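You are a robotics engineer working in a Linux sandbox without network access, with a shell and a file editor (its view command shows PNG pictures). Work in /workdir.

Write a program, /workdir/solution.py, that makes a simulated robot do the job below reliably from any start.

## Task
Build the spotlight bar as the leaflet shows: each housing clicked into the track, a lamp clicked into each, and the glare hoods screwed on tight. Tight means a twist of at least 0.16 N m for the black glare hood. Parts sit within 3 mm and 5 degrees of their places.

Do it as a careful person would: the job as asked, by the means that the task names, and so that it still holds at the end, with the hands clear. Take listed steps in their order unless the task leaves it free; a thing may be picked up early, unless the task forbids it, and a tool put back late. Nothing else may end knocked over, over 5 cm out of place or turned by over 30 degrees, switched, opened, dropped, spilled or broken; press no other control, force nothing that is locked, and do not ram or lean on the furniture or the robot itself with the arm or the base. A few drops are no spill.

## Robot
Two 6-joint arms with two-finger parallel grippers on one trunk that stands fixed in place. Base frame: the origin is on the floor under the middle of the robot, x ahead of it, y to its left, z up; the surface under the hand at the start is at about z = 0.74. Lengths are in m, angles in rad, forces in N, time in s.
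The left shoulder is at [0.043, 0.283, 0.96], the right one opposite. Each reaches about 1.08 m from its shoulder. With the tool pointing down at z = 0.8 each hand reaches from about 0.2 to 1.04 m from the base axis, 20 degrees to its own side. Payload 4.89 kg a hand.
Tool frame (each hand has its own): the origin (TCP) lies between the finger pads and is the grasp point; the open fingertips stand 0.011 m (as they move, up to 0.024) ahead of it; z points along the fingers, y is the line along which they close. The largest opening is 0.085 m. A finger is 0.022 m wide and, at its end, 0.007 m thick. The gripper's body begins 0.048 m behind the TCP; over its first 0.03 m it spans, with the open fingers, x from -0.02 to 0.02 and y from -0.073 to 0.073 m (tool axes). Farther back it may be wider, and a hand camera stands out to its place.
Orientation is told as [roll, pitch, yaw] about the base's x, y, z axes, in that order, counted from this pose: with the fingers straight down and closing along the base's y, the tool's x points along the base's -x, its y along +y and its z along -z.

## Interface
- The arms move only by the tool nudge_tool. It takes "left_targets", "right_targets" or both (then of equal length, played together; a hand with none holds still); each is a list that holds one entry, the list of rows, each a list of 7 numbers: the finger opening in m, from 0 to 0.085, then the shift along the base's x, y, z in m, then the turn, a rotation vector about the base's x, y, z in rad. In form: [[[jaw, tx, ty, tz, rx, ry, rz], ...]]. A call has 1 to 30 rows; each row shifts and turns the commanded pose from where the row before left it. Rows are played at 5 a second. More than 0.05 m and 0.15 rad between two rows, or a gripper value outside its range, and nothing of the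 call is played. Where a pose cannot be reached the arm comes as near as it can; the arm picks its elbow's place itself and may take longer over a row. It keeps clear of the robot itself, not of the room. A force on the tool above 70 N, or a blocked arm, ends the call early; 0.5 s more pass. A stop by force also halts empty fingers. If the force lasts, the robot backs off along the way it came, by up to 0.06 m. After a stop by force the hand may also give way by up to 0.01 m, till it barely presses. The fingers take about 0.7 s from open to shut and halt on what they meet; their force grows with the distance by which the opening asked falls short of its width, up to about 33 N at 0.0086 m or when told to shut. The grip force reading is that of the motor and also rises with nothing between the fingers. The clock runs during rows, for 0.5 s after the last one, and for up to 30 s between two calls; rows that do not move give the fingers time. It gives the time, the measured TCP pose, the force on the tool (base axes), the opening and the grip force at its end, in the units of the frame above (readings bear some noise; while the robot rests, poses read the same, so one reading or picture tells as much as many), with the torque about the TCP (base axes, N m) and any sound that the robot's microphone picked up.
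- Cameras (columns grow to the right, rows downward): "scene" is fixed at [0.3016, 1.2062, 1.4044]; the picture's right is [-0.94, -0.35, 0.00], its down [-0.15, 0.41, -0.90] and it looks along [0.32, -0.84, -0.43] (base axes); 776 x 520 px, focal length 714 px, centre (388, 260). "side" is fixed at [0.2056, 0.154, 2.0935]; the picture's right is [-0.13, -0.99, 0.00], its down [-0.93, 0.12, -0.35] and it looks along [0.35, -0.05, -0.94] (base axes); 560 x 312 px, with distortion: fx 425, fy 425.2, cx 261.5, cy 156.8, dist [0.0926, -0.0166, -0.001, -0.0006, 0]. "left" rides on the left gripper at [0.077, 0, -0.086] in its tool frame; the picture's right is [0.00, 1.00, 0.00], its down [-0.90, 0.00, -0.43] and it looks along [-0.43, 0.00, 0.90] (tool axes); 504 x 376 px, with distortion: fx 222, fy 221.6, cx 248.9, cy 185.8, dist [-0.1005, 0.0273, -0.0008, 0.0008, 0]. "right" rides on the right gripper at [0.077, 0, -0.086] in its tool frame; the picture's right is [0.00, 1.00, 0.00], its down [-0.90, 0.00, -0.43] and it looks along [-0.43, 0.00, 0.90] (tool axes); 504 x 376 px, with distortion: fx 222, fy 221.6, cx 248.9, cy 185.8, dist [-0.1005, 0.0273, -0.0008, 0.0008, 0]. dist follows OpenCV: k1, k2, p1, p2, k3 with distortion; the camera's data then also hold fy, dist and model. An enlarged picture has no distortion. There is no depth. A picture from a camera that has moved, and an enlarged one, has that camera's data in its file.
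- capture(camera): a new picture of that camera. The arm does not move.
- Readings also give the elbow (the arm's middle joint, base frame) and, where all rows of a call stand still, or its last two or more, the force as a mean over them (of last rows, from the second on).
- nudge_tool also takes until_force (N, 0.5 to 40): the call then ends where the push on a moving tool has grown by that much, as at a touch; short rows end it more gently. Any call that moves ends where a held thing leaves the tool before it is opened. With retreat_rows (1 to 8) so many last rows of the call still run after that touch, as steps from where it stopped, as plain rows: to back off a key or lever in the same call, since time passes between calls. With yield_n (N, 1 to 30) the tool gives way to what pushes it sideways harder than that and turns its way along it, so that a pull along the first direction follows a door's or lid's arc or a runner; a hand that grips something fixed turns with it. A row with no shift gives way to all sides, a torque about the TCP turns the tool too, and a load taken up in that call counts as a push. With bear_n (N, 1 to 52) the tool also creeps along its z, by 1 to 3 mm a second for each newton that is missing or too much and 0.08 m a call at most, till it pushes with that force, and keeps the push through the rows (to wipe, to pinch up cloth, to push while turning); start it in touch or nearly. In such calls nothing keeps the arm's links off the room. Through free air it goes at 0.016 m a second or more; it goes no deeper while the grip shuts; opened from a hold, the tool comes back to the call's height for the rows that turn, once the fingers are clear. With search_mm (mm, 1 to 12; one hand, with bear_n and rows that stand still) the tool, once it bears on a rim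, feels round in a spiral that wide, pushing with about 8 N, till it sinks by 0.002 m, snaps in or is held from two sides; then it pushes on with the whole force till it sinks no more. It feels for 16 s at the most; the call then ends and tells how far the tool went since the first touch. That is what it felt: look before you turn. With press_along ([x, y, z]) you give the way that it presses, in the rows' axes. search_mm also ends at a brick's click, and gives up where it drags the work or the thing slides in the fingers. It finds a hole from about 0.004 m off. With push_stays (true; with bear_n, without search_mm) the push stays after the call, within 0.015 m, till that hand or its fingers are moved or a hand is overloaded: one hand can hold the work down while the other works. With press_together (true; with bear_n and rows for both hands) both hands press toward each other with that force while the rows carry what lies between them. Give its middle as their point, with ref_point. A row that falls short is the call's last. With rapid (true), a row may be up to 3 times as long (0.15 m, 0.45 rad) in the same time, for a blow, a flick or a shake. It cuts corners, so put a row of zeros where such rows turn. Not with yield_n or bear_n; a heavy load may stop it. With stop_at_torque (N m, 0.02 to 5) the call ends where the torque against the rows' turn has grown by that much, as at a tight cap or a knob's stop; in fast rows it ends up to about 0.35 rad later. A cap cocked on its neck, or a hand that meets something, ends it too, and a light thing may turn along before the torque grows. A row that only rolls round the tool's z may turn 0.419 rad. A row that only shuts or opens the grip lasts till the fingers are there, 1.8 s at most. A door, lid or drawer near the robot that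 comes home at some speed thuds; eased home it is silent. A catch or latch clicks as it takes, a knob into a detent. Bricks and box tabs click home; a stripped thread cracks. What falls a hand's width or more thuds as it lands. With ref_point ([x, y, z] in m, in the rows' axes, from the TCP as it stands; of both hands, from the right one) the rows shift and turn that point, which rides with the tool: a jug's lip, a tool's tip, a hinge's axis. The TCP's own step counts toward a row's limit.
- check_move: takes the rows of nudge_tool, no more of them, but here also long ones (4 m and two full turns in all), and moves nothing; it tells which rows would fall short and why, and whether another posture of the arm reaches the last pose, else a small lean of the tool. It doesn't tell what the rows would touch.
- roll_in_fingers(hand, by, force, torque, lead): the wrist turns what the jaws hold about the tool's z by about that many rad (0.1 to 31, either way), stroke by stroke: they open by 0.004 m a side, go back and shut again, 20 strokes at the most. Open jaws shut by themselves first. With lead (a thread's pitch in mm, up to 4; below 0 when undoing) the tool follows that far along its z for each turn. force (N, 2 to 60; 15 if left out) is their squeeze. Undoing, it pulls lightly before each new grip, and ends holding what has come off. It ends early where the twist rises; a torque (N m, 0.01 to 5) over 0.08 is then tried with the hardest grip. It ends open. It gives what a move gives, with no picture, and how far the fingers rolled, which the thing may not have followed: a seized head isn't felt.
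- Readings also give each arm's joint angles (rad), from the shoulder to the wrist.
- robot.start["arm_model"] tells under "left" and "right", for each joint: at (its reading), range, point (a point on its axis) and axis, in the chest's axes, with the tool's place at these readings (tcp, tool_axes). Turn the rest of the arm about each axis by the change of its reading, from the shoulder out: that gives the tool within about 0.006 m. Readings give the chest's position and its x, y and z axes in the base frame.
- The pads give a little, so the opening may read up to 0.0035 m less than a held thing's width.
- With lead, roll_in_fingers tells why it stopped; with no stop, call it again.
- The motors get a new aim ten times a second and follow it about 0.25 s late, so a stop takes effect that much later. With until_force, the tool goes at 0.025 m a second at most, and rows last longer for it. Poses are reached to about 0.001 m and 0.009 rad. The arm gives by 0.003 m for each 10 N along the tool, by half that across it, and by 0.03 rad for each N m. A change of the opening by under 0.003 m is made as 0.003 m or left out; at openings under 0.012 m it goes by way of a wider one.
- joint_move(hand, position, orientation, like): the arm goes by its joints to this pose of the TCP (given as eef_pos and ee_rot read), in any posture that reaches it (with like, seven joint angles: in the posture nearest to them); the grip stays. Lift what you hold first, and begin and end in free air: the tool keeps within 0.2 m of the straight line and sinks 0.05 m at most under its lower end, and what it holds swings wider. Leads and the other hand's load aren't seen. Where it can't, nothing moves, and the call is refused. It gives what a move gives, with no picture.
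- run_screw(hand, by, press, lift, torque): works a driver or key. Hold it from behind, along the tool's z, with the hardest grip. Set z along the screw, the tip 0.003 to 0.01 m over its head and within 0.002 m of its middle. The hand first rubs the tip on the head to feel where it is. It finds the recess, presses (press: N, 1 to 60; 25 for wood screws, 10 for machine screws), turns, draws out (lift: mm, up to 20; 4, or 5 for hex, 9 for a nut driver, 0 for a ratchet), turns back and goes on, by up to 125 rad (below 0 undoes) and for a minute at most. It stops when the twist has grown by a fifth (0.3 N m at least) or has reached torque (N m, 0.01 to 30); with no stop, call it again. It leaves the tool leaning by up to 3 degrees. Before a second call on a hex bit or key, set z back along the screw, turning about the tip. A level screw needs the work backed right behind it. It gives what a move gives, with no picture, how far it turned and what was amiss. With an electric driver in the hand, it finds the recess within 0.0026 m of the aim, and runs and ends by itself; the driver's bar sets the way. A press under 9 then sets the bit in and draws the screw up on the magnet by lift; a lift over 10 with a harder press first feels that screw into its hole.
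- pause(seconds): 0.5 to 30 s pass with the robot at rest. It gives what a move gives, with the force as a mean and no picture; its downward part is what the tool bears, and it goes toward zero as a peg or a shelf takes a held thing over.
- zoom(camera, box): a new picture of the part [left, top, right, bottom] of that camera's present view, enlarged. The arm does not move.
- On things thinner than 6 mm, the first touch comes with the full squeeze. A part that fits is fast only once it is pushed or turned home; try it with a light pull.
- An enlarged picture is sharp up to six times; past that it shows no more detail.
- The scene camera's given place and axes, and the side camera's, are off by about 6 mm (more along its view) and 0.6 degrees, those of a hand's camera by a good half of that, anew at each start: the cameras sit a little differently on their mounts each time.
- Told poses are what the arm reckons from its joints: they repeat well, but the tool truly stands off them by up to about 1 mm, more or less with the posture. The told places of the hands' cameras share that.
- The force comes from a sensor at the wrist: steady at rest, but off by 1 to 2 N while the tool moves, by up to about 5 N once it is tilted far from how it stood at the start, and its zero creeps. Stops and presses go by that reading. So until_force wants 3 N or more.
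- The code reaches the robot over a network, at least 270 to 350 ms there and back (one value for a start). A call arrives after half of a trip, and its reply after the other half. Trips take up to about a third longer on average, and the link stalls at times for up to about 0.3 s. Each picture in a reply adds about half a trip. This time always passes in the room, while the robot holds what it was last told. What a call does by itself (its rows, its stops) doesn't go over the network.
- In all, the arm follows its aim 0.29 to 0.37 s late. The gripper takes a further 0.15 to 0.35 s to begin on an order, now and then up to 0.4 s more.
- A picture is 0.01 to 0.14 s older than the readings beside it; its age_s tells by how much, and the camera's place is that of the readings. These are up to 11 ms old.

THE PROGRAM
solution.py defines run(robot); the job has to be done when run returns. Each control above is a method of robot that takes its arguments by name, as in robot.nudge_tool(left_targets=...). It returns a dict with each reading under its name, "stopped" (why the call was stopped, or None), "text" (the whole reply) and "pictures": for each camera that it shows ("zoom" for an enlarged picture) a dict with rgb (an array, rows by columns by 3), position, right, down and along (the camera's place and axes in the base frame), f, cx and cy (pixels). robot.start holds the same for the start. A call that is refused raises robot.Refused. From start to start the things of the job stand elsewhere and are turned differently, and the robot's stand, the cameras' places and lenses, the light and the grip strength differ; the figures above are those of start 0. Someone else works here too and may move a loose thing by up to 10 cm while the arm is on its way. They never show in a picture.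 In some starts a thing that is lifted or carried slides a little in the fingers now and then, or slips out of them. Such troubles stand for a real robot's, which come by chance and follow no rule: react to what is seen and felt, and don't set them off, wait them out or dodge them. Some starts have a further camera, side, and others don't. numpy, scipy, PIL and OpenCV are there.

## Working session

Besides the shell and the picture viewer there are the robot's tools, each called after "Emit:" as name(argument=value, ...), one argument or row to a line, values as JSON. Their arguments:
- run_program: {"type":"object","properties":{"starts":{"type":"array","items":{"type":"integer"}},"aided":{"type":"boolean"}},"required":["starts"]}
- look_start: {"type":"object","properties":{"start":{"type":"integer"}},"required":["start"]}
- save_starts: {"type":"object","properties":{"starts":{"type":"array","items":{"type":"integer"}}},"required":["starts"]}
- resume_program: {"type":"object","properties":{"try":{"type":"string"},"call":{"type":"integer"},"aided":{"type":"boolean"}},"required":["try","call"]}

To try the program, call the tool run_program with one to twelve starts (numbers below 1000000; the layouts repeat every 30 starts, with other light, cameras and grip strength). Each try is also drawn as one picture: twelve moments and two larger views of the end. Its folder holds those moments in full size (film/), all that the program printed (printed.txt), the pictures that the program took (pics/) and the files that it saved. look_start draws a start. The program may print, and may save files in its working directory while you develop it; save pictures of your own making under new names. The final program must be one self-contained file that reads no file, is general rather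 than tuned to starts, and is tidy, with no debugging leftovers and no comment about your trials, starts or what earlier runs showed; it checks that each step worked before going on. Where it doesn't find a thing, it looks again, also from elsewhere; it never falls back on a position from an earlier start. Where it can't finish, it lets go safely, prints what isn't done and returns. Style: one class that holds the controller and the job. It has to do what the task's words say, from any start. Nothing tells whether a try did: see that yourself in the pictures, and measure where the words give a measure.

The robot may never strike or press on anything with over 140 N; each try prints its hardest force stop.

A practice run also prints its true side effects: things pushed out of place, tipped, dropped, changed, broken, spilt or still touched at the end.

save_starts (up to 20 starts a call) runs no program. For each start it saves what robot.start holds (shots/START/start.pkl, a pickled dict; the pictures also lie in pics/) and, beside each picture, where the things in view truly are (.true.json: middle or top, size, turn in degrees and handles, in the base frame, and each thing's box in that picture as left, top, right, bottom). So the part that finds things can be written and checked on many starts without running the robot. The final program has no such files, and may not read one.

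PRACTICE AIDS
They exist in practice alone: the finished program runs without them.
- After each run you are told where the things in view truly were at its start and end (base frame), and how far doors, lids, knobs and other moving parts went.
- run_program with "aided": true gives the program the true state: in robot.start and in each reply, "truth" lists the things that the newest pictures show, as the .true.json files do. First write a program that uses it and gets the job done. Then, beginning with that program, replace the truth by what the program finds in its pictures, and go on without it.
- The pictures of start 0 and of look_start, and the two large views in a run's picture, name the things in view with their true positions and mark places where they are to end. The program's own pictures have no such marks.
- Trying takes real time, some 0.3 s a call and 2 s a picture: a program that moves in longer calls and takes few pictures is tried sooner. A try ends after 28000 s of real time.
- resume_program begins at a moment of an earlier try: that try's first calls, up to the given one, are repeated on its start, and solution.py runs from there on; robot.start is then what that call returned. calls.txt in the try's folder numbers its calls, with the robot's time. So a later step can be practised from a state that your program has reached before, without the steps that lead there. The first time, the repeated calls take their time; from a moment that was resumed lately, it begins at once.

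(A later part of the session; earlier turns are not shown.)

Emit:
run_program(
  starts=[151,160,173,184],
)

```text
start 151: the program ran to its end; ended at 623 s after 201 calls; force stops 0; side effects: none; picture: runs/021_start151/film.png
truly, at the start (base frame, m): white lighting track middle [0.72, -0.079, 0.753], turned -85.0 degrees; white spot housing middle [0.591, 0.082, 0.762], turned 35.0 degrees; white spot housing middle [0.927, 0.185, 0.762], turned 21.0 degrees; white spot housing middle [0.807, 0.338, 0.762], turned 135.0 degrees; reflector lamp middle [0.524, -0.401, 0.782], turned -66.0 degrees; reflector lamp middle [0.586, -0.373, 0.782], turned -66.0 degrees; reflector lamp middle [0.648, -0.346, 0.782], turned -66.0 degrees; black glare hood middle [0.834, -0.057, 0.762], turned -160.0 degrees; black glare hood middle [0.56, -0.105, 0.762], turned 98.0 degrees; black glare hood middle [0.502, -0.218, 0.762], turned 14.0 degrees; wooden lamp block middle [0.586, -0.373, 0.757], turned -66.0 degrees
truly, at the end (base frame, m): white lighting track middle [0.72, -0.079, 0.753], turned -85.0 degrees; white spot housing middle [0.709, 0.046, 0.8], turned 95.0 degrees; white spot housing middle [0.927, 0.185, 0.762], turned 21.0 degrees; white spot housing middle [0.72, -0.079, 0.801], turned 95.0 degrees; reflector lamp middle [0.524, -0.401, 0.782], turned -66.0 degrees; reflector lamp middle [0.586, -0.373, 0.782], turned -66.0 degrees; reflector lamp middle [0.648, -0.346, 0.782], turned -66.0 degrees; black glare hood middle [0.834, -0.057, 0.762], turned -160.0 degrees; black glare hood middle [0.56, -0.105, 0.762], turned 98.0 degrees; black glare hood middle [0.502, -0.218, 0.762], turned 14.0 degrees; wooden lamp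 block middle [0.586, -0.373, 0.757], turned -66.0 degrees
fast 1 calls 201 real 996 | DROP housing 50 [0.709 0.045 0.77 ] | the housing!. | [71] fallen housing [0.7094 0.0458 0.8011] tilt 0 True False | [71] PUSH IN 0 | DROP housing 91 [ 0.719 -0.079  0.749] | the housing!. | the housing isn't where it was. | the housing isn't where it was. | the housing isn't where it was. | the housing isn't where it was. | the housing isn't where it was. | Not done: 2 of the 3 housings not clicked in. | Not done: 3 of the 3 lamps not clicked in. | Not done: 3 of the 3 hoods not screwed on.

start 160: the program ran to its end; ended at 1519 s after 579 calls; force stops 0; side effects: none; picture: runs/021_start160/film.png
truly, at the start (base frame, m): white lighting track middle [0.86, -0.102, 0.753], turned -99.0 degrees; white spot housing middle [0.48, 0.18, 0.762], turned -124.0 degrees; white spot housing middle [0.686, 0.34, 0.762], turned -41.0 degrees; white spot housing middle [0.937, 0.255, 0.762], turned -37.0 degrees; reflector lamp middle [0.652, -0.399, 0.782], turned -80.0 degrees; reflector lamp middle [0.719, -0.387, 0.782], turned -80.0 degrees; reflector lamp middle [0.787, -0.376, 0.782], turned -80.0 degrees; black glare hood middle [0.665, -0.043, 0.762], turned 80.0 degrees; black glare hood middle [0.72, -0.187, 0.762], turned -174.0 degrees; black glare hood middle [0.583, -0.012, 0.762], turned -3.0 degrees; wooden lamp block middle [0.719, -0.387, 0.757], turned -80.0 degrees
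truly, at the end (base frame, m): white lighting track middle [0.86, -0.102, 0.753], turned -99.0 degrees; white spot housing middle [0.841, -0.225, 0.8], turned 81.0 degrees; white spot housing middle [0.86, -0.102, 0.8], turned 82.0 degrees; white spot housing middle [0.879, 0.022, 0.801], turned 81.0 degrees; reflector lamp middle [0.652, -0.399, 0.782], turned -80.0 degrees; reflector lamp middle [0.719, -0.387, 0.782], turned -80.0 degrees; reflector lamp middle [0.787, -0.376, 0.782], turned -80.0 degrees; black glare hood middle [0.665, -0.043, 0.762], turned 80.0 degrees; black glare hood middle [0.72, -0.187, 0.762], turned -174.0 degrees; black glare hood middle [0.583, -0.012, 0.762], turned -3.0 degrees
fast 2 calls 579 real 2110 | the housing!. | [94] fallen housing [0.4975 0.1997 0.7645] tilt 89 False False | DROP housing 152 [0.877 0.022 0.771] | the housing!. | the housing isn't where it was. | the housing isn't where it was. | the housing isn't where it was. | the housing isn't where it was. | the housing isn't where it was. | the housing isn't where it was. | the housing isn't where it was. | the housing isn't where it was. | Not done: 1 of the 3 housings not clicked in. | Not done: 3 of the 3 lamps not clicked in. | Not done: 3 of the 3 hoods not screwed on.

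start 173: the program ran to its end; ended at 1822 s after 611 calls; force stops 0; side effects: none; picture: runs/021_start173/film.png
truly, at the start (base frame, m): white lighting track middle [0.77, 0.075, 0.753], turned -90.0 degrees; white spot housing middle [0.885, 0.098, 0.762], turned -32.0 degrees; white spot housing middle [0.91, 0.471, 0.762], turned -168.0 degrees; white spot housing middle [0.598, 0.472, 0.762], turned 1.0 degrees; reflector lamp middle [0.612, -0.183, 0.782], turned -94.0 degrees; reflector lamp middle [0.68, -0.188, 0.782], turned -94.0 degrees; reflector lamp middle [0.748, -0.192, 0.782], turned -94.0 degrees; black glare hood middle [0.728, 0.336, 0.762], turned 176.0 degrees; black glare hood middle [0.615, 0.223, 0.762], turned 122.0 degrees; black glare hood middle [0.646, 0.002, 0.762], turned -45.0 degrees; wooden lamp block middle [0.68, -0.188, 0.757], turned -94.0 degrees
truly, at the end (base frame, m): white lighting track middle [0.77, 0.075, 0.753], turned -90.0 degrees; white spot housing middle [0.77, -0.05, 0.8], turned -90.0 degrees; white spot housing middle [1.152, 0.328, 0.763], turned 149.0 degrees; white spot housing middle [0.77, 0.075, 0.8], turned 90.0 degrees; reflector lamp middle [0.612, -0.183, 0.782], turned -94.0 degrees; reflector lamp middle [0.68, -0.188, 0.782], turned -94.0 degrees; reflector lamp middle [0.748, -0.192, 0.782], turned -94.0 degrees; black glare hood middle [0.728, 0.336, 0.762], turned 176.0 degrees; black glare hood middle [0.615, 0.223, 0.762], turned 122.0 degrees; black glare hood middle [0.646, 0.002, 0.762], turned -45.0 degrees
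fast 2 calls 611 real 3368 | the housing!. | DROP housing 133 [0.771 0.075 0.862] | the housing!. | [153] fallen housing [0.7701 0.0755 0.8009] tilt 0 True False | [183] PUSH IN 1 | [197] SET DOWN | the housing!. | [215] fallen housing [0.8353 0.1039 0.7617] tilt 90 False False | the arm didn't get there. | [300] SET DOWN | no housing can be taken. | no housing can be taken. | no housing can be taken. | no housing can be taken. | no housing can be taken. | no housing can be taken. | no housing can be taken. | Not done: 1 of the 3 housings not clicked in. | Not done: 3 of the 3 lamps not clicked in. | Not done: 3 of the 3 hoods not screwed on.

start 184: the program ran to its end; ended at 1158 s after 481 calls; force stops 0; side effects: none; picture: runs/021_start184/film.png
truly, at the start (base frame, m): white lighting track middle [0.68, -0.099, 0.753], turned -88.0 degrees; white spot housing middle [0.432, 0.055, 0.762], turned -167.0 degrees; white spot housing middle [0.807, -0.01, 0.762], turned -180.0 degrees; white spot housing middle [0.498, 0.0, 0.762], turned 138.0 degrees; reflector lamp middle [0.733, -0.419, 0.782], turned -103.0 degrees; reflector lamp middle [0.799, -0.435, 0.782], turned -103.0 degrees; reflector lamp middle [0.866, -0.45, 0.782], turned -103.0 degrees; black glare hood middle [0.526, -0.207, 0.762], turned 118.0 degrees; black glare hood middle [0.789, -0.255, 0.762], turned 154.0 degrees; black glare hood middle [0.8, -0.159, 0.762], turned 166.0 degrees; wooden lamp block middle [0.799, -0.435, 0.757], turned -103.0 degrees
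truly, at the end (base frame, m): white lighting track middle [0.68, -0.099, 0.753], turned -88.0 degrees; white spot housing middle [0.685, -0.224, 0.8], turned 92.0 degrees; white spot housing middle [0.676, 0.026, 0.8], turned 92.0 degrees; white spot housing middle [0.68, -0.099, 0.8], turned 92.0 degrees; reflector lamp middle [0.676, 0.026, 0.844], turned -72.0 degrees; reflector lamp middle [0.685, -0.224, 0.844], turned -101.0 degrees; reflector lamp middle [0.801, -0.202, 0.763], turned 39.0 degrees; black glare hood middle [0.526, -0.207, 0.762], turned 118.0 degrees; black glare hood middle [0.849, -0.313, 0.762], turned 166.0 degrees; black glare hood middle [0.8, -0.156, 0.762], turned 166.0 degrees
fast 5 calls 481 real 1662 | DROP housing 51 [ 0.682 -0.224  0.771] | the housing!. | [73] fallen housing [ 0.6835 -0.2239  0.8018] tilt 0 True False | [103] PUSH IN 2 | DROP housing 116 [ 0.679 -0.098  0.889] | the housing!. | [137] fallen housing [ 0.6792 -0.0992  0.8019] tilt 0 True False | [167] PUSH IN 1 | DROP lamp 227 [ 0.695 -0.128  0.922] | the lamp!. | [248] fallen hood [ 0.8485 -0.3132  0.7621] tilt 2 False False | DROP lamp 285 [ 0.752 -0.267  0.931] | the lamp!. | no lamp can be taken. | no lamp can be taken. | no lamp can be taken. | no lamp can be taken. | Not done: 1 of the 3 lamps not clicked in. | Not done: 3 of the 3 hoods not screwed on.
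```

```bash
cd /workdir && tail -n +18 runs/021_start151/log.txt | cut -c1-260 | head -40; echo ======; tail -n +22 runs/021_start160/log.txt | cut -c1-200 | head -40
```

```text
[78] press True 1 [-6.2  0.3 28.1]
[79] PICK housing left 0.79 [0.8202 0.3518 0.768 ] 0.063
[81] confirm housing 0.99 [0.8071 0.3381 0.7626]
[81] confirm housing 0.99 [0.8071 0.3381 0.7627]
[81] confirm housing 0.95 [0.9273 0.1859 0.7622]
[87] load housing [ 0.2  0.4 -0.1] [ 0.001 -0.003  0.009] [0.92, 0.86, 0.83, 0.22, 0.17, 0.1, 0.52, 0.53, 0.4]
[88] bar [-0.4 -0.8  0.1] 0.0 share 0.88
[89] bar [-0.1 -0.4  0.1] 0.0004 share 0.91
[91] left 1.1 [ 0.8 -0.4  5. ]
DROP housing 91 [ 0.719 -0.079  0.749]
[94] RECOVER
Looking again, since the housing has slipped out of the fingers.
[112] stock True table 0.74 trac[0.719, -0.079, 0.753] leaf[0.979, -0.105, 0.871] hous[0.927, 0.186, 0.762] hood[0.56, -0.105, 0.761] hood[0.834, -0.057, 0.761] hood[0.502, -0.218, 0.761] lamp[0.523, -0.401, 0.783] lamp[0.586, -0.373, 0.783] lamp[0.648, -0.346
[112] PICK housing right 0.79 [ 0.7147 -0.0851  0.8118] 0.063
[114] confirm housing 0.32 [ 0.7199 -0.0847  0.7926]
[114] RECOVER
Looking again, since the housing isn't where it was.
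[133] stock True table 0.74 trac[0.72, -0.079, 0.753] leaf[0.978, -0.105, 0.871] hous[0.927, 0.186, 0.762] hood[0.56, -0.106, 0.76] hood[0.835, -0.057, 0.761] hood[0.503, -0.218, 0.761] lamp[0.523, -0.401, 0.783] lamp[0.585, -0.373, 0.783] lamp[0.648, -0.346, 
[133] PICK housing right 0.79 [ 0.7209 -0.0894  0.8117] 0.063
[135] confirm housing 0.39 [ 0.7204 -0.0842  0.7925]
[135] RECOVER
Looking again, since the housing isn't where it was.
[154] stock True table 0.74 trac[0.72, -0.079, 0.753] leaf[0.979, -0.106, 0.871] hous[0.927, 0.186, 0.762] hood[0.56, -0.106, 0.76] hood[0.835, -0.057, 0.76] hood[0.502, -0.219, 0.761] lamp[0.523, -0.401, 0.783] lamp[0.586, -0.373, 0.783] lamp[0.648, -0.346, 0
[154] PICK housing right 0.62 [ 0.7159 -0.0849  0.8126] 0.063
[156] confirm housing 0.28 [ 0.7202 -0.0845  0.7926]
[156] RECOVER
Looking again, since the housing isn't where it was.
[175] stock True table 0.74 trac[0.719, -0.079, 0.753] leaf[0.978, -0.106, 0.871] hous[0.927, 0.186, 0.762] hood[0.56, -0.106, 0.76] hood[0.834, -0.058, 0.76] hood[0.503, -0.217, 0.76] lamp[0.523, -0.4, 0.783] lamp[0.585, -0.373, 0.783] lamp[0.648, -0.346, 0.7
[175] PICK housing right 0.79 [ 0.7148 -0.0842  0.8117] 0.063
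[177] confirm housing 0.34 [ 0.72   -0.0845  0.7925]
[177] RECOVER
Looking again, since the housing isn't where it was.
[196] stock True table 0.74 trac[0.719, -0.079, 0.753] leaf[0.979, -0.106, 0.872] hous[0.927, 0.186, 0.762] hood[0.56, -0.106, 0.76] hood[0.835, -0.057, 0.76] hood[0.502, -0.218, 0.76] lamp[0.523, -0.401, 0.784] lamp[0.584, -0.372, 0.783] lamp[0.647, -0.346, 0
[196] PICK housing left 0.62 [ 0.716  -0.0844  0.8126] 0.063
[199] confirm housing 0.3 [ 0.7203 -0.0841  0.7926]
[199] RECOVER
Looking again, since the housing isn't where it was.
Not done: 2 of the 3 housings not clicked in.
Not done: 3 of the 3 lamps not clicked in.
Not done: 3 of the 3 hoods not screwed on.
======
[140] PICK housing left 0.79 [0.9258 0.2387 0.7671] 0.063
[143] confirm housing 1.0 [0.9366 0.2546 0.7626]
[143] confirm housing 1.0 [0.9366 0.2546 0.7628]
[149] load housing [-0.5  1.  -0. ] [ 0.003  0.005 -0.011] [0.99]
[150] bar [-0.9 -1.8  0.1] -0.0014 share 0.86
[151] bar [0.  0.2 0.1] 0.0001 share 1.0
DROP housing 152 [0.877 0.022 0.771]
[155] RECOVER
Looking again, since the housing has slipped out of the fingers.
[173] stock False table 0.7404 trac[0.86, -0.101, 0.753] hous[0.686, 0.339, 0.763] hood[0.665, -0.044, 0.76] hood[0.719, -0.187, 0.76] hood[0.584, -0.011, 0.76] lamp[0.719, -0.387, 0.783] lamp[0.652, 
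[203] stock False table 0.7404 trac[0.859, -0.1, 0.753] hous[0.686, 0.339, 0.763] hood[0.666, -0.044, 0.76] hood[0.719, -0.186, 0.759] hood[0.583, -0.012, 0.759] lamp[0.719, -0.386, 0.784] lamp[0.652,
[203] PICK housing right 0.79 [0.8789 0.0192 0.812 ] 0.063
[205] confirm housing 0.33 [0.884  0.0186 0.7928]
[205] RECOVER
Looking again, since the housing isn't where it was.
[224] stock False table 0.7404 trac[0.86, -0.1, 0.754] hous[0.686, 0.339, 0.763] hood[0.664, -0.043, 0.759] hood[0.719, -0.185, 0.759] hood[0.585, -0.014, 0.759] lamp[0.719, -0.385, 0.784] lamp[0.652,
[254] stock False table 0.7404 trac[0.86, -0.101, 0.753] hous[0.687, 0.339, 0.763] hood[0.665, -0.044, 0.759] hood[0.719, -0.186, 0.758] hood[0.583, -0.012, 0.759] lamp[0.719, -0.386, 0.784] lamp[0.65
[254] PICK housing right 0.79 [0.883  0.0133 0.812 ] 0.063
[256] confirm housing 0.28 [0.8837 0.0185 0.7928]
[256] RECOVER
Looking again, since the housing isn't where it was.
[275] stock False table 0.7404 trac[0.86, -0.101, 0.753] hous[0.686, 0.338, 0.763] hood[0.665, -0.043, 0.758] hood[0.719, -0.187, 0.758] hood[0.585, -0.011, 0.758] lamp[0.719, -0.387, 0.784] lamp[0.65
[305] stock False table 0.7404 trac[0.859, -0.101, 0.753] hous[0.686, 0.339, 0.763] hood[0.665, -0.044, 0.758] hood[0.719, -0.186, 0.758] hood[0.583, -0.013, 0.758] lamp[0.719, -0.386, 0.784] lamp[0.6
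[305] PICK housing left 0.79 [0.6735 0.3249 0.7691] 0.063
[308] confirm housing 1.0 [0.6861 0.3392 0.7635]
[308] confirm housing 1.0 [0.6861 0.3392 0.7636]
[314] load housing [-0.4  0.  -0.2] [ 0.002  0.004 -0.01 ] [0.99]
[315] bar [-1.3  0.1  0.7] -0.0009 share 0.88
[316] bar [ 0.1  0.1 -0. ] -0.0002 share 0.99
[318] left 0.9 [1.9 0.2 3.2]
[319] press True 1 [-0.5  2.1 25.8]
[321] PICK housing left 0.79 [0.8848 0.0237 0.812 ] 0.063
[323] confirm housing 0.36 [0.8841 0.0186 0.7928]
[323] RECOVER
Looking again, since the housing isn't where it was.
[341] stock False table 0.7404 trac[0.86, -0.101, 0.753] hood[0.665, -0.043, 0.758] hood[0.719, -0.185, 0.757] hood[0.584, -0.01, 0.758] lamp[0.72, -0.385, 0.785] lamp[0.653, -0.398, 0.785] lamp[0.786
[371] stock False table 0.7404 trac[0.859, -0.101, 0.753] hood[0.666, -0.044, 0.757] hood[0.719, -0.186, 0.757] hood[0.583, -0.012, 0.758] lamp[0.719, -0.386, 0.785] lamp[0.651, -0.399, 0.785] lamp[0.
[371] PICK housing left 0.62 [0.8785 0.0193 0.8128] 0.063
[374] confirm housing 0.34 [0.8827 0.0187 0.7928]
[374] RECOVER
```

```bash
cd /workdir && grep -v "stock" runs/021_start173/log.txt | tail -n +22 | cut -c1-200 | head -40; grep stock runs/021_start173/log.txt | tail -n +5 | cut -c1-400 | head -4; awk '$1>=290 && $1<=308' runs/021_start173/tap.txt | cut -c1-330
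```

```text
[197] SET DOWN
[198] RECOVER
Looking again, since the housing has slipped out of the fingers.
[215] fallen housing [0.8353 0.1039 0.7617] tilt 90 False False
[245] PICK housing right 0.62 [0.8417 0.0853 0.7663] 0.063
[247] confirm housing 0.85 [0.8354 0.1041 0.7622]
[247] confirm housing 0.85 [0.8354 0.104  0.7625]
[251] RECOVER
Looking again, since the arm didn't get there.
[300] SET DOWN
[305] RECOVER
Looking again, since no housing can be taken.
[354] PICK housing right 0.79 [0.516  0.0725 0.7713] 0.063
[356] confirm housing 0.94 [0.5163 0.0535 0.7647]
[356] confirm housing 0.94 [0.5162 0.0533 0.7637]
[356] confirm hood 1.0 [0.6469 0.0008 0.7604]
[362] load housing [ 0.2 -0.7 -0.7] [ 0.003 -0.002 -0.004] [0.99]
[363] bar [0.3 0.1 0.4] 0.0008 share 0.78
[364] bar [ 0.3 -0.3  0.2] -0.0005 share 0.98
[366] left 1.2 [-0.4 -2.7  1.4]
[367] press True 1 [-2.7 -4.6 24.4]
[369] RECOVER
Looking again, since no housing can be taken.
[418] RECOVER
Looking again, since no housing can be taken.
[466] RECOVER
Looking again, since no housing can be taken.
[514] RECOVER
Looking again, since no housing can be taken.
[562] RECOVER
Looking again, since no housing can be taken.
[610] RECOVER
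Looking again, since no housing can be taken.
Not done: 1 of the 3 housings not clicked in.
Not done: 3 of the 3 lamps not clicked in.
Not done: 3 of the 3 hoods not screwed on.
[125] stock False table 0.7398 trac[0.77, 0.076, 0.752] hous[0.597, 0.471, 0.761] hous[0.884, 0.098, 0.762] hood[0.727, 0.337, 0.761] hood[0.614, 0.223, 0.761] hood[0.645, 0.002, 0.761] lamp[0.68, -0.188, 0.782] lamp[0.747, -0.192, 0.783] lamp[0.611, -0.184, 0.783] bloc[0.687, -0.185, 0.757]
[153] stock False table 0.7398 trac[0.77, 0.075, 0.753] hous[0.886, 0.098, 0.762] hood[0.727, 0.337, 0.761] hood[0.613, 0.223, 0.761] hood[0.646, 0.001, 0.761] lamp[0.679, -0.188, 0.783] lamp[0.747, -0.192, 0.783] lamp[0.61, -0.183, 0.783] hous[0.77, 0.075, 0.801] bloc[0.679, -0.188, 0.757]
[183] stock False table 0.7398 trac[0.77, 0.075, 0.752] hous[0.885, 0.097, 0.762] hood[0.727, 0.337, 0.761] hood[0.614, 0.223, 0.761] hood[0.645, 0.001, 0.761] lamp[0.679, -0.188, 0.783] lamp[0.747, -0.192, 0.783] lamp[0.611, -0.184, 0.783] hous[0.77, 0.075, 0.8] bloc[0.679, -0.188, 0.757] leaf[1.051, 0.074, 0.87]
[215] stock False table 0.7398 trac[0.77, 0.075, 0.752] hood[0.728, 0.336, 0.76] hood[0.614, 0.222, 0.761] hood[0.645, 0.001, 0.761] lamp[0.679, -0.187, 0.783] lamp[0.747, -0.191, 0.783] lamp[0.61, -0.183, 0.783] hous[0.77, 0.075, 0.799] bloc[0.679, -0.188, 0.757] hous[0.835, 0.104, 0.762]
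290 capture right
291 t=827.0 nudge_tool right {'rows': (10, 0.034, [0.0799, 0.2498, 0.0003, 0.001, -0.002, 0.002])} -> p[0.4998, -0.0001, 1.0394] r[-0.001, 0.0, -0.002] F[-0.1, -0.2, -2.0] T[0.01, -0.03, 0.0] w0.0444 g36.4 stop=None []
292 capture right
293 t=829.9 nudge_tool right {'rows': (7, 0.034, [0.1602, -0.0499, 0.0004, 0.001, -0.0, 0.002])} -> p[0.6599, -0.0508, 1.04] r[-0.003, 0.0, -0.002] F[-0.3, 0.2, -2.2] T[-0.04, -0.04, -0.01] w0.0444 g35.7 stop=None []
294 capture right
295 t=833.4 nudge_tool right {'rows': (9, 0.034, [0.0001, -0.2192, -0.0002, 0.003, -0.0, 0.002])} -> p[0.6598, -0.2695, 1.0399] r[0.0, 0.0, 0.007] F[0.0, 0.5, -2.0] T[-0.1, 0.01, -0.01] w0.0444 g36.1 stop=None []
296 capture right
297 t=836.4 nudge_tool right {'rows': (7, 0.034, [0.1402, -0.0005, -0.0001, 0.0, 0.0, -0.007])} -> p[0.8003, -0.2699, 1.0402] r[0.0, 0.004, -0.002] F[0.4, 0.1, -2.1] T[-0.05, 0.05, -0.01] w0.0444 g36.3 stop=None []
298 capture right
299 t=840.1 nudge_tool right {'rows': (11, 0.034, [-0.1403, -0.2501, -0.0004, -0.0, -0.004, 0.002])} -> p[0.6599, -0.5199, 1.0398] r[0.005, -0.002, 0.0] F[0.1, 0.3, -2.3] T[-0.07, 0.02, -0.02] w0.0444 g35.5 stop=None []
300 capture right
301 t=876.5 nudge_tool right {'rows': (24, 0.034, [-0.1439, 0.5935, -0.2039, -0.9609, 0.6904, 1.3465])} -> p[0.516, 0.074, 0.8368] r[0.0, 0.946, 1.575] F[-2.0, 1.2, -4.2] T[-0.51, -0.22, 0.27] w0.0444 g35.8 stop=None []
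302 t=879.6 nudge_tool right {'until_force': 8, 'rows': (5, 0.034, [-0.0, -0.0004, -0.0409, -0.0069, -0.0, -0.0014])} -> p[0.5159, 0.0738, 0.7964] r[0.004, 0.953, 1.578] F[-1.9, 1.2, -4.3] T[-0.52, -0.19, 0.24] w0.0444 g36.0 stop=None []
303 t=882.3 nudge_tool right {'until_force': 4, 'rows': (12, 0.034, [0.0, 0.0, -0.036, 0.0, 0.0, 0.0])} -> p[0.5161, 0.0739, 0.7713] r[0.004, 0.955, 1.578] F[-2.1, 1.4, -2.7] T[-0.67, -0.18, 0.24] w0.0444 g35.5 stop=stopped in row 9 (right hand): the force on the tool changed by as much as was asked; the commanded pose now lies 
304 t=883.9 nudge_tool right {'rows': (1, 0.059, [0.0, 0.0, 0.0, 0.0, 0.0, 0.0])} -> p[0.5161, 0.0739, 0.7713] r[0.004, 0.955, 1.578] F[-1.9, 1.4, -3.3] T[-0.62, -0.21, 0.25] w0.0588 g0.1 stop=None []
305 t=886.1 nudge_tool right {'rows': (6, 0.059, [0.0, 0.0, 0.07, 0.0, 0.0, 0.0])} -> p[0.5159, 0.0737, 0.8409] r[0.004, 0.955, 1.578] F[-2.3, 1.3, -3.8] T[-0.65, -0.23, 0.28] w0.0588 g0.1 stop=None []
306 t=917.9 nudge_tool right {'rows': (6, 0.059, [0.0, 0.0, 0.07, 0.0, 0.0, 0.0])} -> p[0.5157, 0.0738, 0.9114] r[0.004, 0.955, 1.578] F[-2.0, 1.7, -4.2] T[-0.74, -0.22, 0.23] w0.0588 g0.1 stop=None []
307 t=923.6 nudge_tool right {'rows': (23, 0.059, [-0.1157, -0.6338, 0.1686, 0.9561, -0.695, -1.3474])} -> p[0.3996, -0.561, 1.0792] r[0.0, 0.003, -0.007] F[0.2, 0.5, -1.1] T[-0.11, 0.05, -0.01] w0.0588 g0.1 stop=None []
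308 t=926.2 nudge_tool left {'rows': (8, 0.034, [0.1001, -0.1599, -0.0, -0.002, -0.0, 0.0])} -> p[0.4996, 0.4004, 1.0799] r[0.002, 0.0, 0.0] F[-0.5, 0.0, -0.3] T[0.0, -0.08, 0.03] w0.0344 g0.0 stop=None []
```

```bash
cd /workdir && head -22 runs/021_start173/log.txt | grep -v stock | cut -c1-200; grep -n "PICK\|DROP" runs/021_start173/log.txt; awk '$1>=40 && $1<=60' runs/021_start173/tap.txt | cut -c1-250 | grep -n "left" | tail -12;  awk '$1>=245 && $1<=254' runs/021_start173/tap.txt | cut -c1-250
```

```text
[59] calibrate right True 0.7395070917390298
[70] calibrate left True 0.7397809961995693
[70] PICK housing left 0.79 [0.9054 0.4899 0.7685] 0.063
[73] confirm housing 0.97 [0.9095 0.4716 0.7625]
[73] confirm housing 0.97 [0.9095 0.4716 0.7624]
[78] RECOVER
Looking again, since the housing has slipped out of the fingers.
[125] PICK housing left 0.79 [0.5975 0.4523 0.7669] 0.063
[128] confirm housing 1.0 [0.5978 0.4715 0.7623]
[128] confirm housing 1.0 [0.5978 0.4715 0.7625]
DROP housing 133 [0.771 0.075 0.862]
[136] RECOVER
Looking again, since the housing has slipped out of the fingers.
[153] fallen housing [0.7701 0.0755 0.8009] tilt 0 True False
[183] sits housing True 0.94
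6:[70] PICK housing left 0.79 [0.9054 0.4899 0.7685] 0.063
13:[125] PICK housing left 0.79 [0.5975 0.4523 0.7669] 0.063
16:DROP housing 133 [0.771 0.075 0.862]
26:[191] PICK housing left 1.57 [0.8775 0.0853 0.7693] 0.063
35:[245] PICK housing right 0.62 [0.8417 0.0853 0.7663] 0.063
47:[354] PICK housing right 0.79 [0.516  0.0725 0.7713] 0.063
245 capture right
246 t=708.5 nudge_tool right {'rows': (24, 0.063, [0.1825, 0.6053, -0.2045, 0.7033, 0.8268, -1.0469])} -> p[0.8411, 0.0849, 0.8359] r[0.0, 0.944, -1.218] F[2.8, -4.5, -2.0] T[0.57, 0.45, 0.11] w0.0632 g0.0 stop=None []
247 capture right
248 t=711.4 nudge_tool right {'until_force': 8, 'rows': (3, 0.063, [0.0011, 0.0005, -0.0191, -0.0077, -0.0028, -0.0029])} -> p[0.8425, 0.0856, 0.8169] r[-0.002, 0.944, -1.22] F[3.0, -4.0, -2.0] T[0.54, 0.46, 0.16] w0.0632 g0.0 stop=None []
249 t=715.4 nudge_tool right {'until_force': 5, 'rows': (15, 0.063, [0.0, 0.0, -0.0501, 0.0, 0.0, 0.0])} -> p[0.8425, 0.0859, 0.7664] r[-0.009, 0.936, -1.225] F[2.6, -5.0, -2.1] T[0.63, 0.42, 0.08] w0.0632 g0.0 stop=None []
250 t=717.3 nudge_tool right {'rows': (1, 0.034, [0.0, 0.0, 0.0, 0.0, 0.0, 0.0])} -> p[0.8424, 0.0858, 0.7664] r[-0.009, 0.936, -1.225] F[2.7, -4.8, -2.2] T[0.61, 0.45, 0.11] w0.0444 g36.8 stop=None []
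251 t=719.5 nudge_tool right {'rows': (6, 0.034, [0.0, 0.0, 0.07, 0.0, 0.0, 0.0])} -> p[0.8425, 0.0853, 0.8362] r[-0.009, 0.936, -1.225] F[3.3, -4.5, -4.2] T[0.65, 0.52, 0.15] w0.0444 g35.7 stop=None []
252 t=722.0 nudge_tool right {'rows': (6, 0.034, [0.0, 0.0, 0.07, 0.0, 0.0, 0.0])} -> p[0.8429, 0.0856, 0.9062] r[-0.009, 0.936, -1.225] F[2.9, -4.3, -3.8] T[0.59, 0.47, 0.11] w0.0444 g35.8 stop=None []
253 t=728.4 nudge_tool right {'rows': (26, 0.034, [-0.4429, -0.6456, 0.1738, -0.6913, -0.8243, 1.05])} -> p[0.3994, -0.5594, 1.0809] r[0.009, 0.003, 0.0] F[0.5, 0.2, -2.3] T[-0.04, 0.07, -0.01] w0.0444 g35.9 stop=None []
254 t=731.0 nudge_tool left {'rows': (8, 0.034, [0.1002, -0.1593, 0.0005, -0.002, 0.006, 0.002])} -> p[0.4999, 0.4004, 1.0802] r[-0.004, -0.001, 0.0] F[-0.7, 0.3, -0.2] T[-0.03, -0.1, 0.04] w0.0344 g0.1 stop=None []
```

View /workdir/runs/021_start173/film.png

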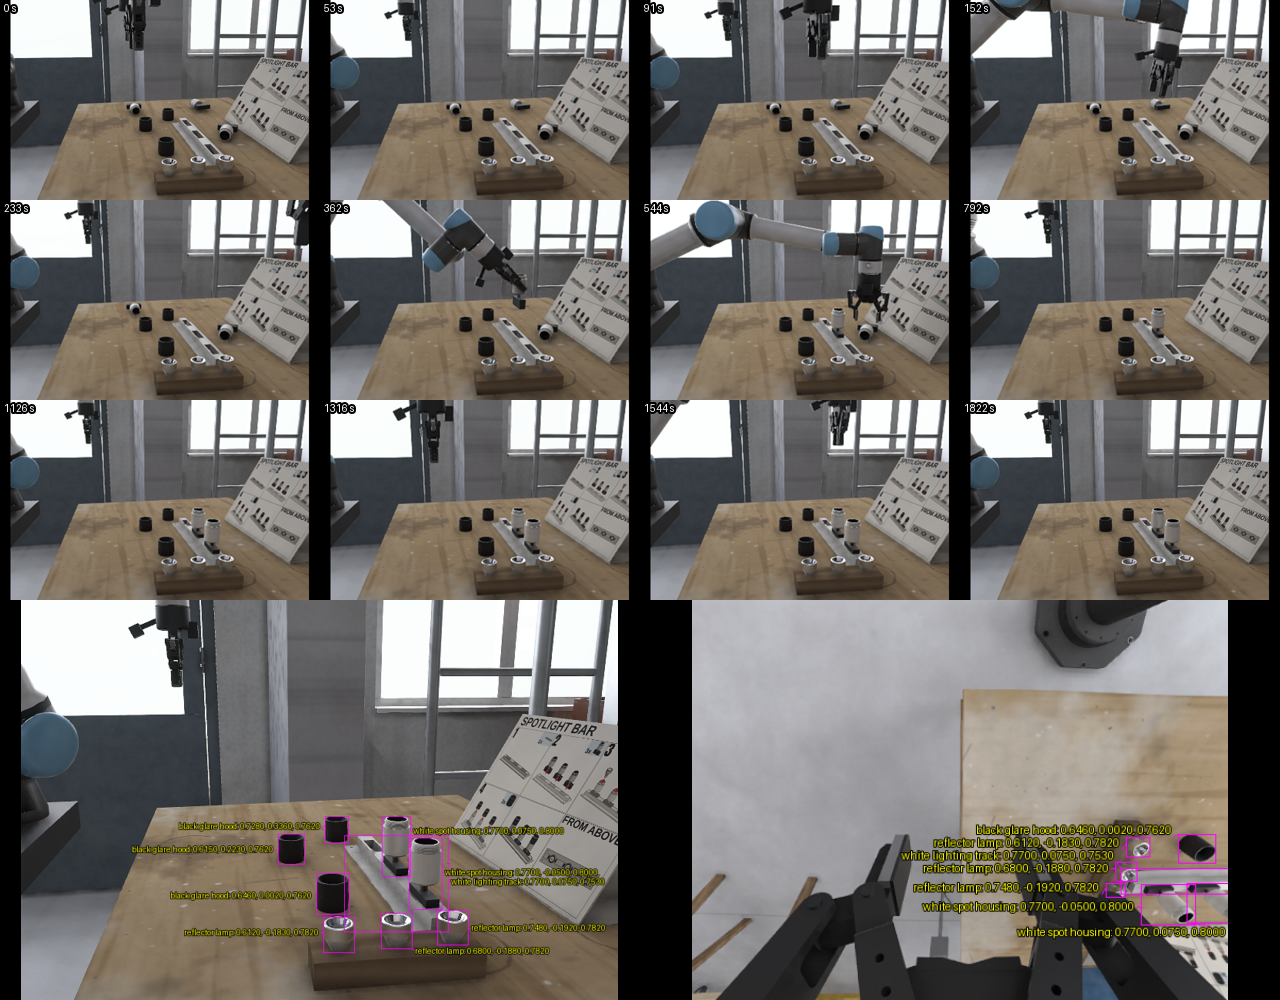

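```bash
cd /workdir && awk '$1>=71 && $1<=80' runs/021_start173/tap.txt | cut -c1-420; echo; grep -h "leaves\|left the\|slipped\|thud" runs/019_*/tap.txt runs/021_*/tap.txt | cut -c1-420 | head -12
```

```text
71 t=184.2 nudge_tool left {'rows': (30, 0.063, [0.1354, 0.4075, 0.0457, -1.1804, 0.6675, 3.0239])} -> p[0.905, 0.4909, 0.9597] r[0.0, 0.756, 1.791] F[-3.1, -1.7, -3.0] T[-0.17, -0.35, 0.33] w0.0632 g0.2 stop=None []
72 t=186.4 nudge_tool left {'rows': (6, 0.063, [0.0004, -0.001, -0.1212, -0.0032, -0.0007, -0.0026])} -> p[0.9052, 0.4901, 0.8387] r[0.002, 0.763, 1.782] F[-3.0, -1.5, -2.9] T[-0.16, -0.33, 0.33] w0.0632 g0.1 stop=None []
73 capture left
74 t=189.3 nudge_tool left {'until_force': 8, 'rows': (4, 0.063, [0.0004, 0.0002, -0.0208, -0.0138, -0.0044, -0.0042])} -> p[0.9052, 0.4898, 0.8178] r[-0.007, 0.775, 1.777] F[-3.5, -0.7, -2.4] T[-0.2, -0.37, 0.37] w0.0632 g0.1 stop=None []
75 t=193.4 nudge_tool left {'until_force': 5, 'rows': (15, 0.063, [0.0, 0.0, -0.0499, 0.0, 0.0, 0.0])} -> p[0.9058, 0.4898, 0.7687] r[-0.005, 0.775, 1.777] F[-3.2, -1.3, -2.8] T[-0.17, -0.37, 0.35] w0.0632 g0.0 stop=None []
76 t=195.2 nudge_tool left {'rows': (1, 0.034, [0.0, 0.0, 0.0, 0.0, 0.0, 0.0])} -> p[0.9057, 0.4898, 0.7687] r[-0.005, 0.775, 1.777] F[-3.5, -1.0, -2.9] T[-0.2, -0.37, 0.33] w0.0448 g37.3 stop=None []
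77 t=197.4 nudge_tool left {'rows': (6, 0.034, [0.0, 0.0, 0.07, 0.0, 0.0, 0.0])} -> p[0.9057, 0.4897, 0.8386] r[-0.007, 0.775, 1.775] F[-3.3, -1.5, -5.0] T[-0.24, -0.38, 0.35] w0.0448 g37.4 stop=None []
78 t=200.4 nudge_tool left {'rows': (26, 0.034, [-0.142, -0.2892, 0.0676, 1.5182, -1.2426, -1.045])} -> p[0.864, 0.4056, 0.9594] r[-0.562, 0.405, 1.143] F[-2.9, -0.9, -3.2] T[-0.17, -0.46, 0.28] w0.0344 g0.0 stop=stopped in row 10 (left hand): the held thing left the tool; the commanded pose is now the measured one ['heard: thud', 'stopped in row 10 (left hand): the held thing left the tool; the commanded pose is now
79 t=204.2 nudge_tool left {'rows': (14, 0.034, [-0.364, -0.0056, 0.1204, 0.794, 0.0302, -1.1668])} -> p[0.5003, 0.3994, 1.0792] r[0.0, 0.0, 0.003] F[0.1, -0.2, 0.0] T[0.03, 0.03, 0.01] w0.0344 g0.1 stop=None []
80 capture left

172 t=424.4 nudge_tool right {'until_force': 6, 'rows': (12, 0.0238, [0.0, 0.0, -0.037, 0.0, 0.0, 0.0])} -> p[0.8741, 0.0202, 0.9011] r[-0.002, -0.342, 0.37] F[-0.1, 1.1, 0.3] T[-0.18, -0.05, -0.04] w0.024 g0.1 stop=stopped in row 5 (right hand): the held thing left the tool; the commanded pose is now the measured one ['stopped in row 5 (right hand): the held thing left the tool; the commanded pose is now the measure
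63 t=170.3 nudge_tool left {'rows': (6, 0.034, [0.0, 0.0, 0.07, 0.0, 0.0, 0.0])} -> p[0.7029, 0.1352, 0.839] r[-0.005, 0.782, -1.435] F[0.8, -1.1, 0.6] T[0.05, 0.14, 0.05] w0.034 g0.0 stop=stopped in row 6 (left hand): the held thing left the tool; the commanded pose is now the measured one ['stopped in row 6 (left hand): the held thing left the tool; the commanded pose is now the measured one']
98 t=259.7 nudge_tool left {'until_force': 8, 'rows': (4, 0.034, [-0.0002, 0.0, -0.0398, 0.0059, 0.002, -0.0042])} -> p[0.8097, 0.2081, 0.799] r[0.005, 0.005, -1.574] F[1.2, -0.1, 0.1] T[-0.09, 0.19, -0.01] w0.0348 g2.6 stop=stopped in row 4 (left hand): the held thing left the tool; the commanded pose is now the measured one ['stopped in row 4 (left hand): the held thing left the tool; the commanded pose is now the 
62 t=170.8 nudge_tool right {'rows': (23, 0.034, [0.1622, -0.1144, 0.0688, 0.7157, -1.5062, -0.4161])} -> p[0.5385, -0.0049, 0.9601] r[-0.222, 0.543, 0.646] F[-0.6, 0.5, 0.2] T[-0.07, -0.02, 0.07] w0.034 g0.1 stop=stopped in row 7 (right hand): the held thing left the tool; the commanded pose is now the measured one ['heard: thud', 'stopped in row 7 (right hand): the held thing left the tool; the commanded pose is no
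79 t=216.5 nudge_tool left {'rows': (6, 0.028, [0.0, 0.0, 0.07, 0.0, 0.0, 0.0])} -> p[0.7105, 0.0449, 0.9053] r[-0.002, 0.001, -0.445] F[-0.5, -0.4, -0.3] T[0.07, -0.07, -0.01] w0.0281 g0.1 stop=stopped in row 3 (left hand): the held thing left the tool; the commanded pose is now the measured one ['stopped in row 3 (left hand): the held thing left the tool; the commanded pose is now the measured one']
75 t=196.7 nudge_tool right {'rows': (6, 0.034, [0.0, 0.0, 0.07, 0.0, 0.0, 0.0])} -> p[0.464, 0.1915, 0.8391] r[0.0, 0.772, 2.545] F[1.6, -0.9, -0.4] T[0.07, 0.14, -0.02] w0.0343 g0.0 stop=stopped in row 6 (right hand): the held thing left the tool; the commanded pose is now the measured one ['stopped in row 6 (right hand): the held thing left the tool; the commanded pose is now the measured one']
78 t=200.4 nudge_tool left {'rows': (26, 0.034, [-0.142, -0.2892, 0.0676, 1.5182, -1.2426, -1.045])} -> p[0.864, 0.4056, 0.9594] r[-0.562, 0.405, 1.143] F[-2.9, -0.9, -3.2] T[-0.17, -0.46, 0.28] w0.0344 g0.0 stop=stopped in row 10 (left hand): the held thing left the tool; the commanded pose is now the measured one ['heard: thud', 'stopped in row 10 (left hand): the held thing left the tool; the commanded pose is now
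191 t=535.3 nudge_tool left {'rows': (6, 0.028, [0.0, 0.0, 0.07, 0.0, 0.0, 0.0])} -> p[0.7698, 0.0746, 0.8988] r[0.003, -0.004, -0.524] F[-0.4, -0.3, -0.5] T[0.07, -0.06, 0.02] w0.0276 g0.0 stop=stopped in row 3 (left hand): the held thing left the tool; the commanded pose is now the measured one ['stopped in row 3 (left hand): the held thing left the tool; the commanded pose is now the measured one']
198 t=555.2 nudge_tool left {'rows': (21, 0.034, [-0.3509, -0.0416, 0.0003, 0.0149, 0.001, 1.3396])} -> p[0.8472, 0.0959, 0.9584] r[0.003, -0.014, -2.119] F[-0.5, 0.0, -0.4] T[0.01, -0.09, 0.02] w0.0344 g0.0 stop=stopped in row 5 (left hand): the held thing left the tool; the commanded pose is now the measured one ['heard: thud', 'stopped in row 5 (left hand): the held thing left the tool; the commanded pose is now t
109 t=281.6 nudge_tool right {'rows': (6, 0.028, [0.0, 0.0, 0.07, 0.0, 0.0, 0.0])} -> p[0.684, -0.2241, 0.9016] r[0.003, -0.002, 0.044] F[0.2, 0.4, 0.2] T[-0.06, 0.03, 0.0] w0.0218 g0.1 stop=stopped in row 3 (right hand): the held thing left the tool; the commanded pose is now the measured one ['stopped in row 3 (right hand): the held thing left the tool; the commanded pose is now the measured one']
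228 t=591.6 nudge_tool right {'rows': (4, 0.0388, [0.0, 0.0, 0.0, 0.0, 0.0, 0.0])} -> p[0.6946, -0.1282, 0.979] r[0.003, 0.004, 0.037] F[0.0, -0.3, 0.2] T[0.04, -0.01, 0.01] w0.0382 g0.0 stop=None ['heard: thud']
286 t=739.9 nudge_tool right {'rows': (4, 0.0388, [0.0, 0.0, 0.0, 0.0, 0.0, 0.0])} -> p[0.7516, -0.2204, 0.9646] r[-0.314, 0.159, 1.297] F[0.5, -0.5, 0.7] T[0.13, 0.1, 0.02] w0.0394 g0.1 stop=None ['heard: thud']
```

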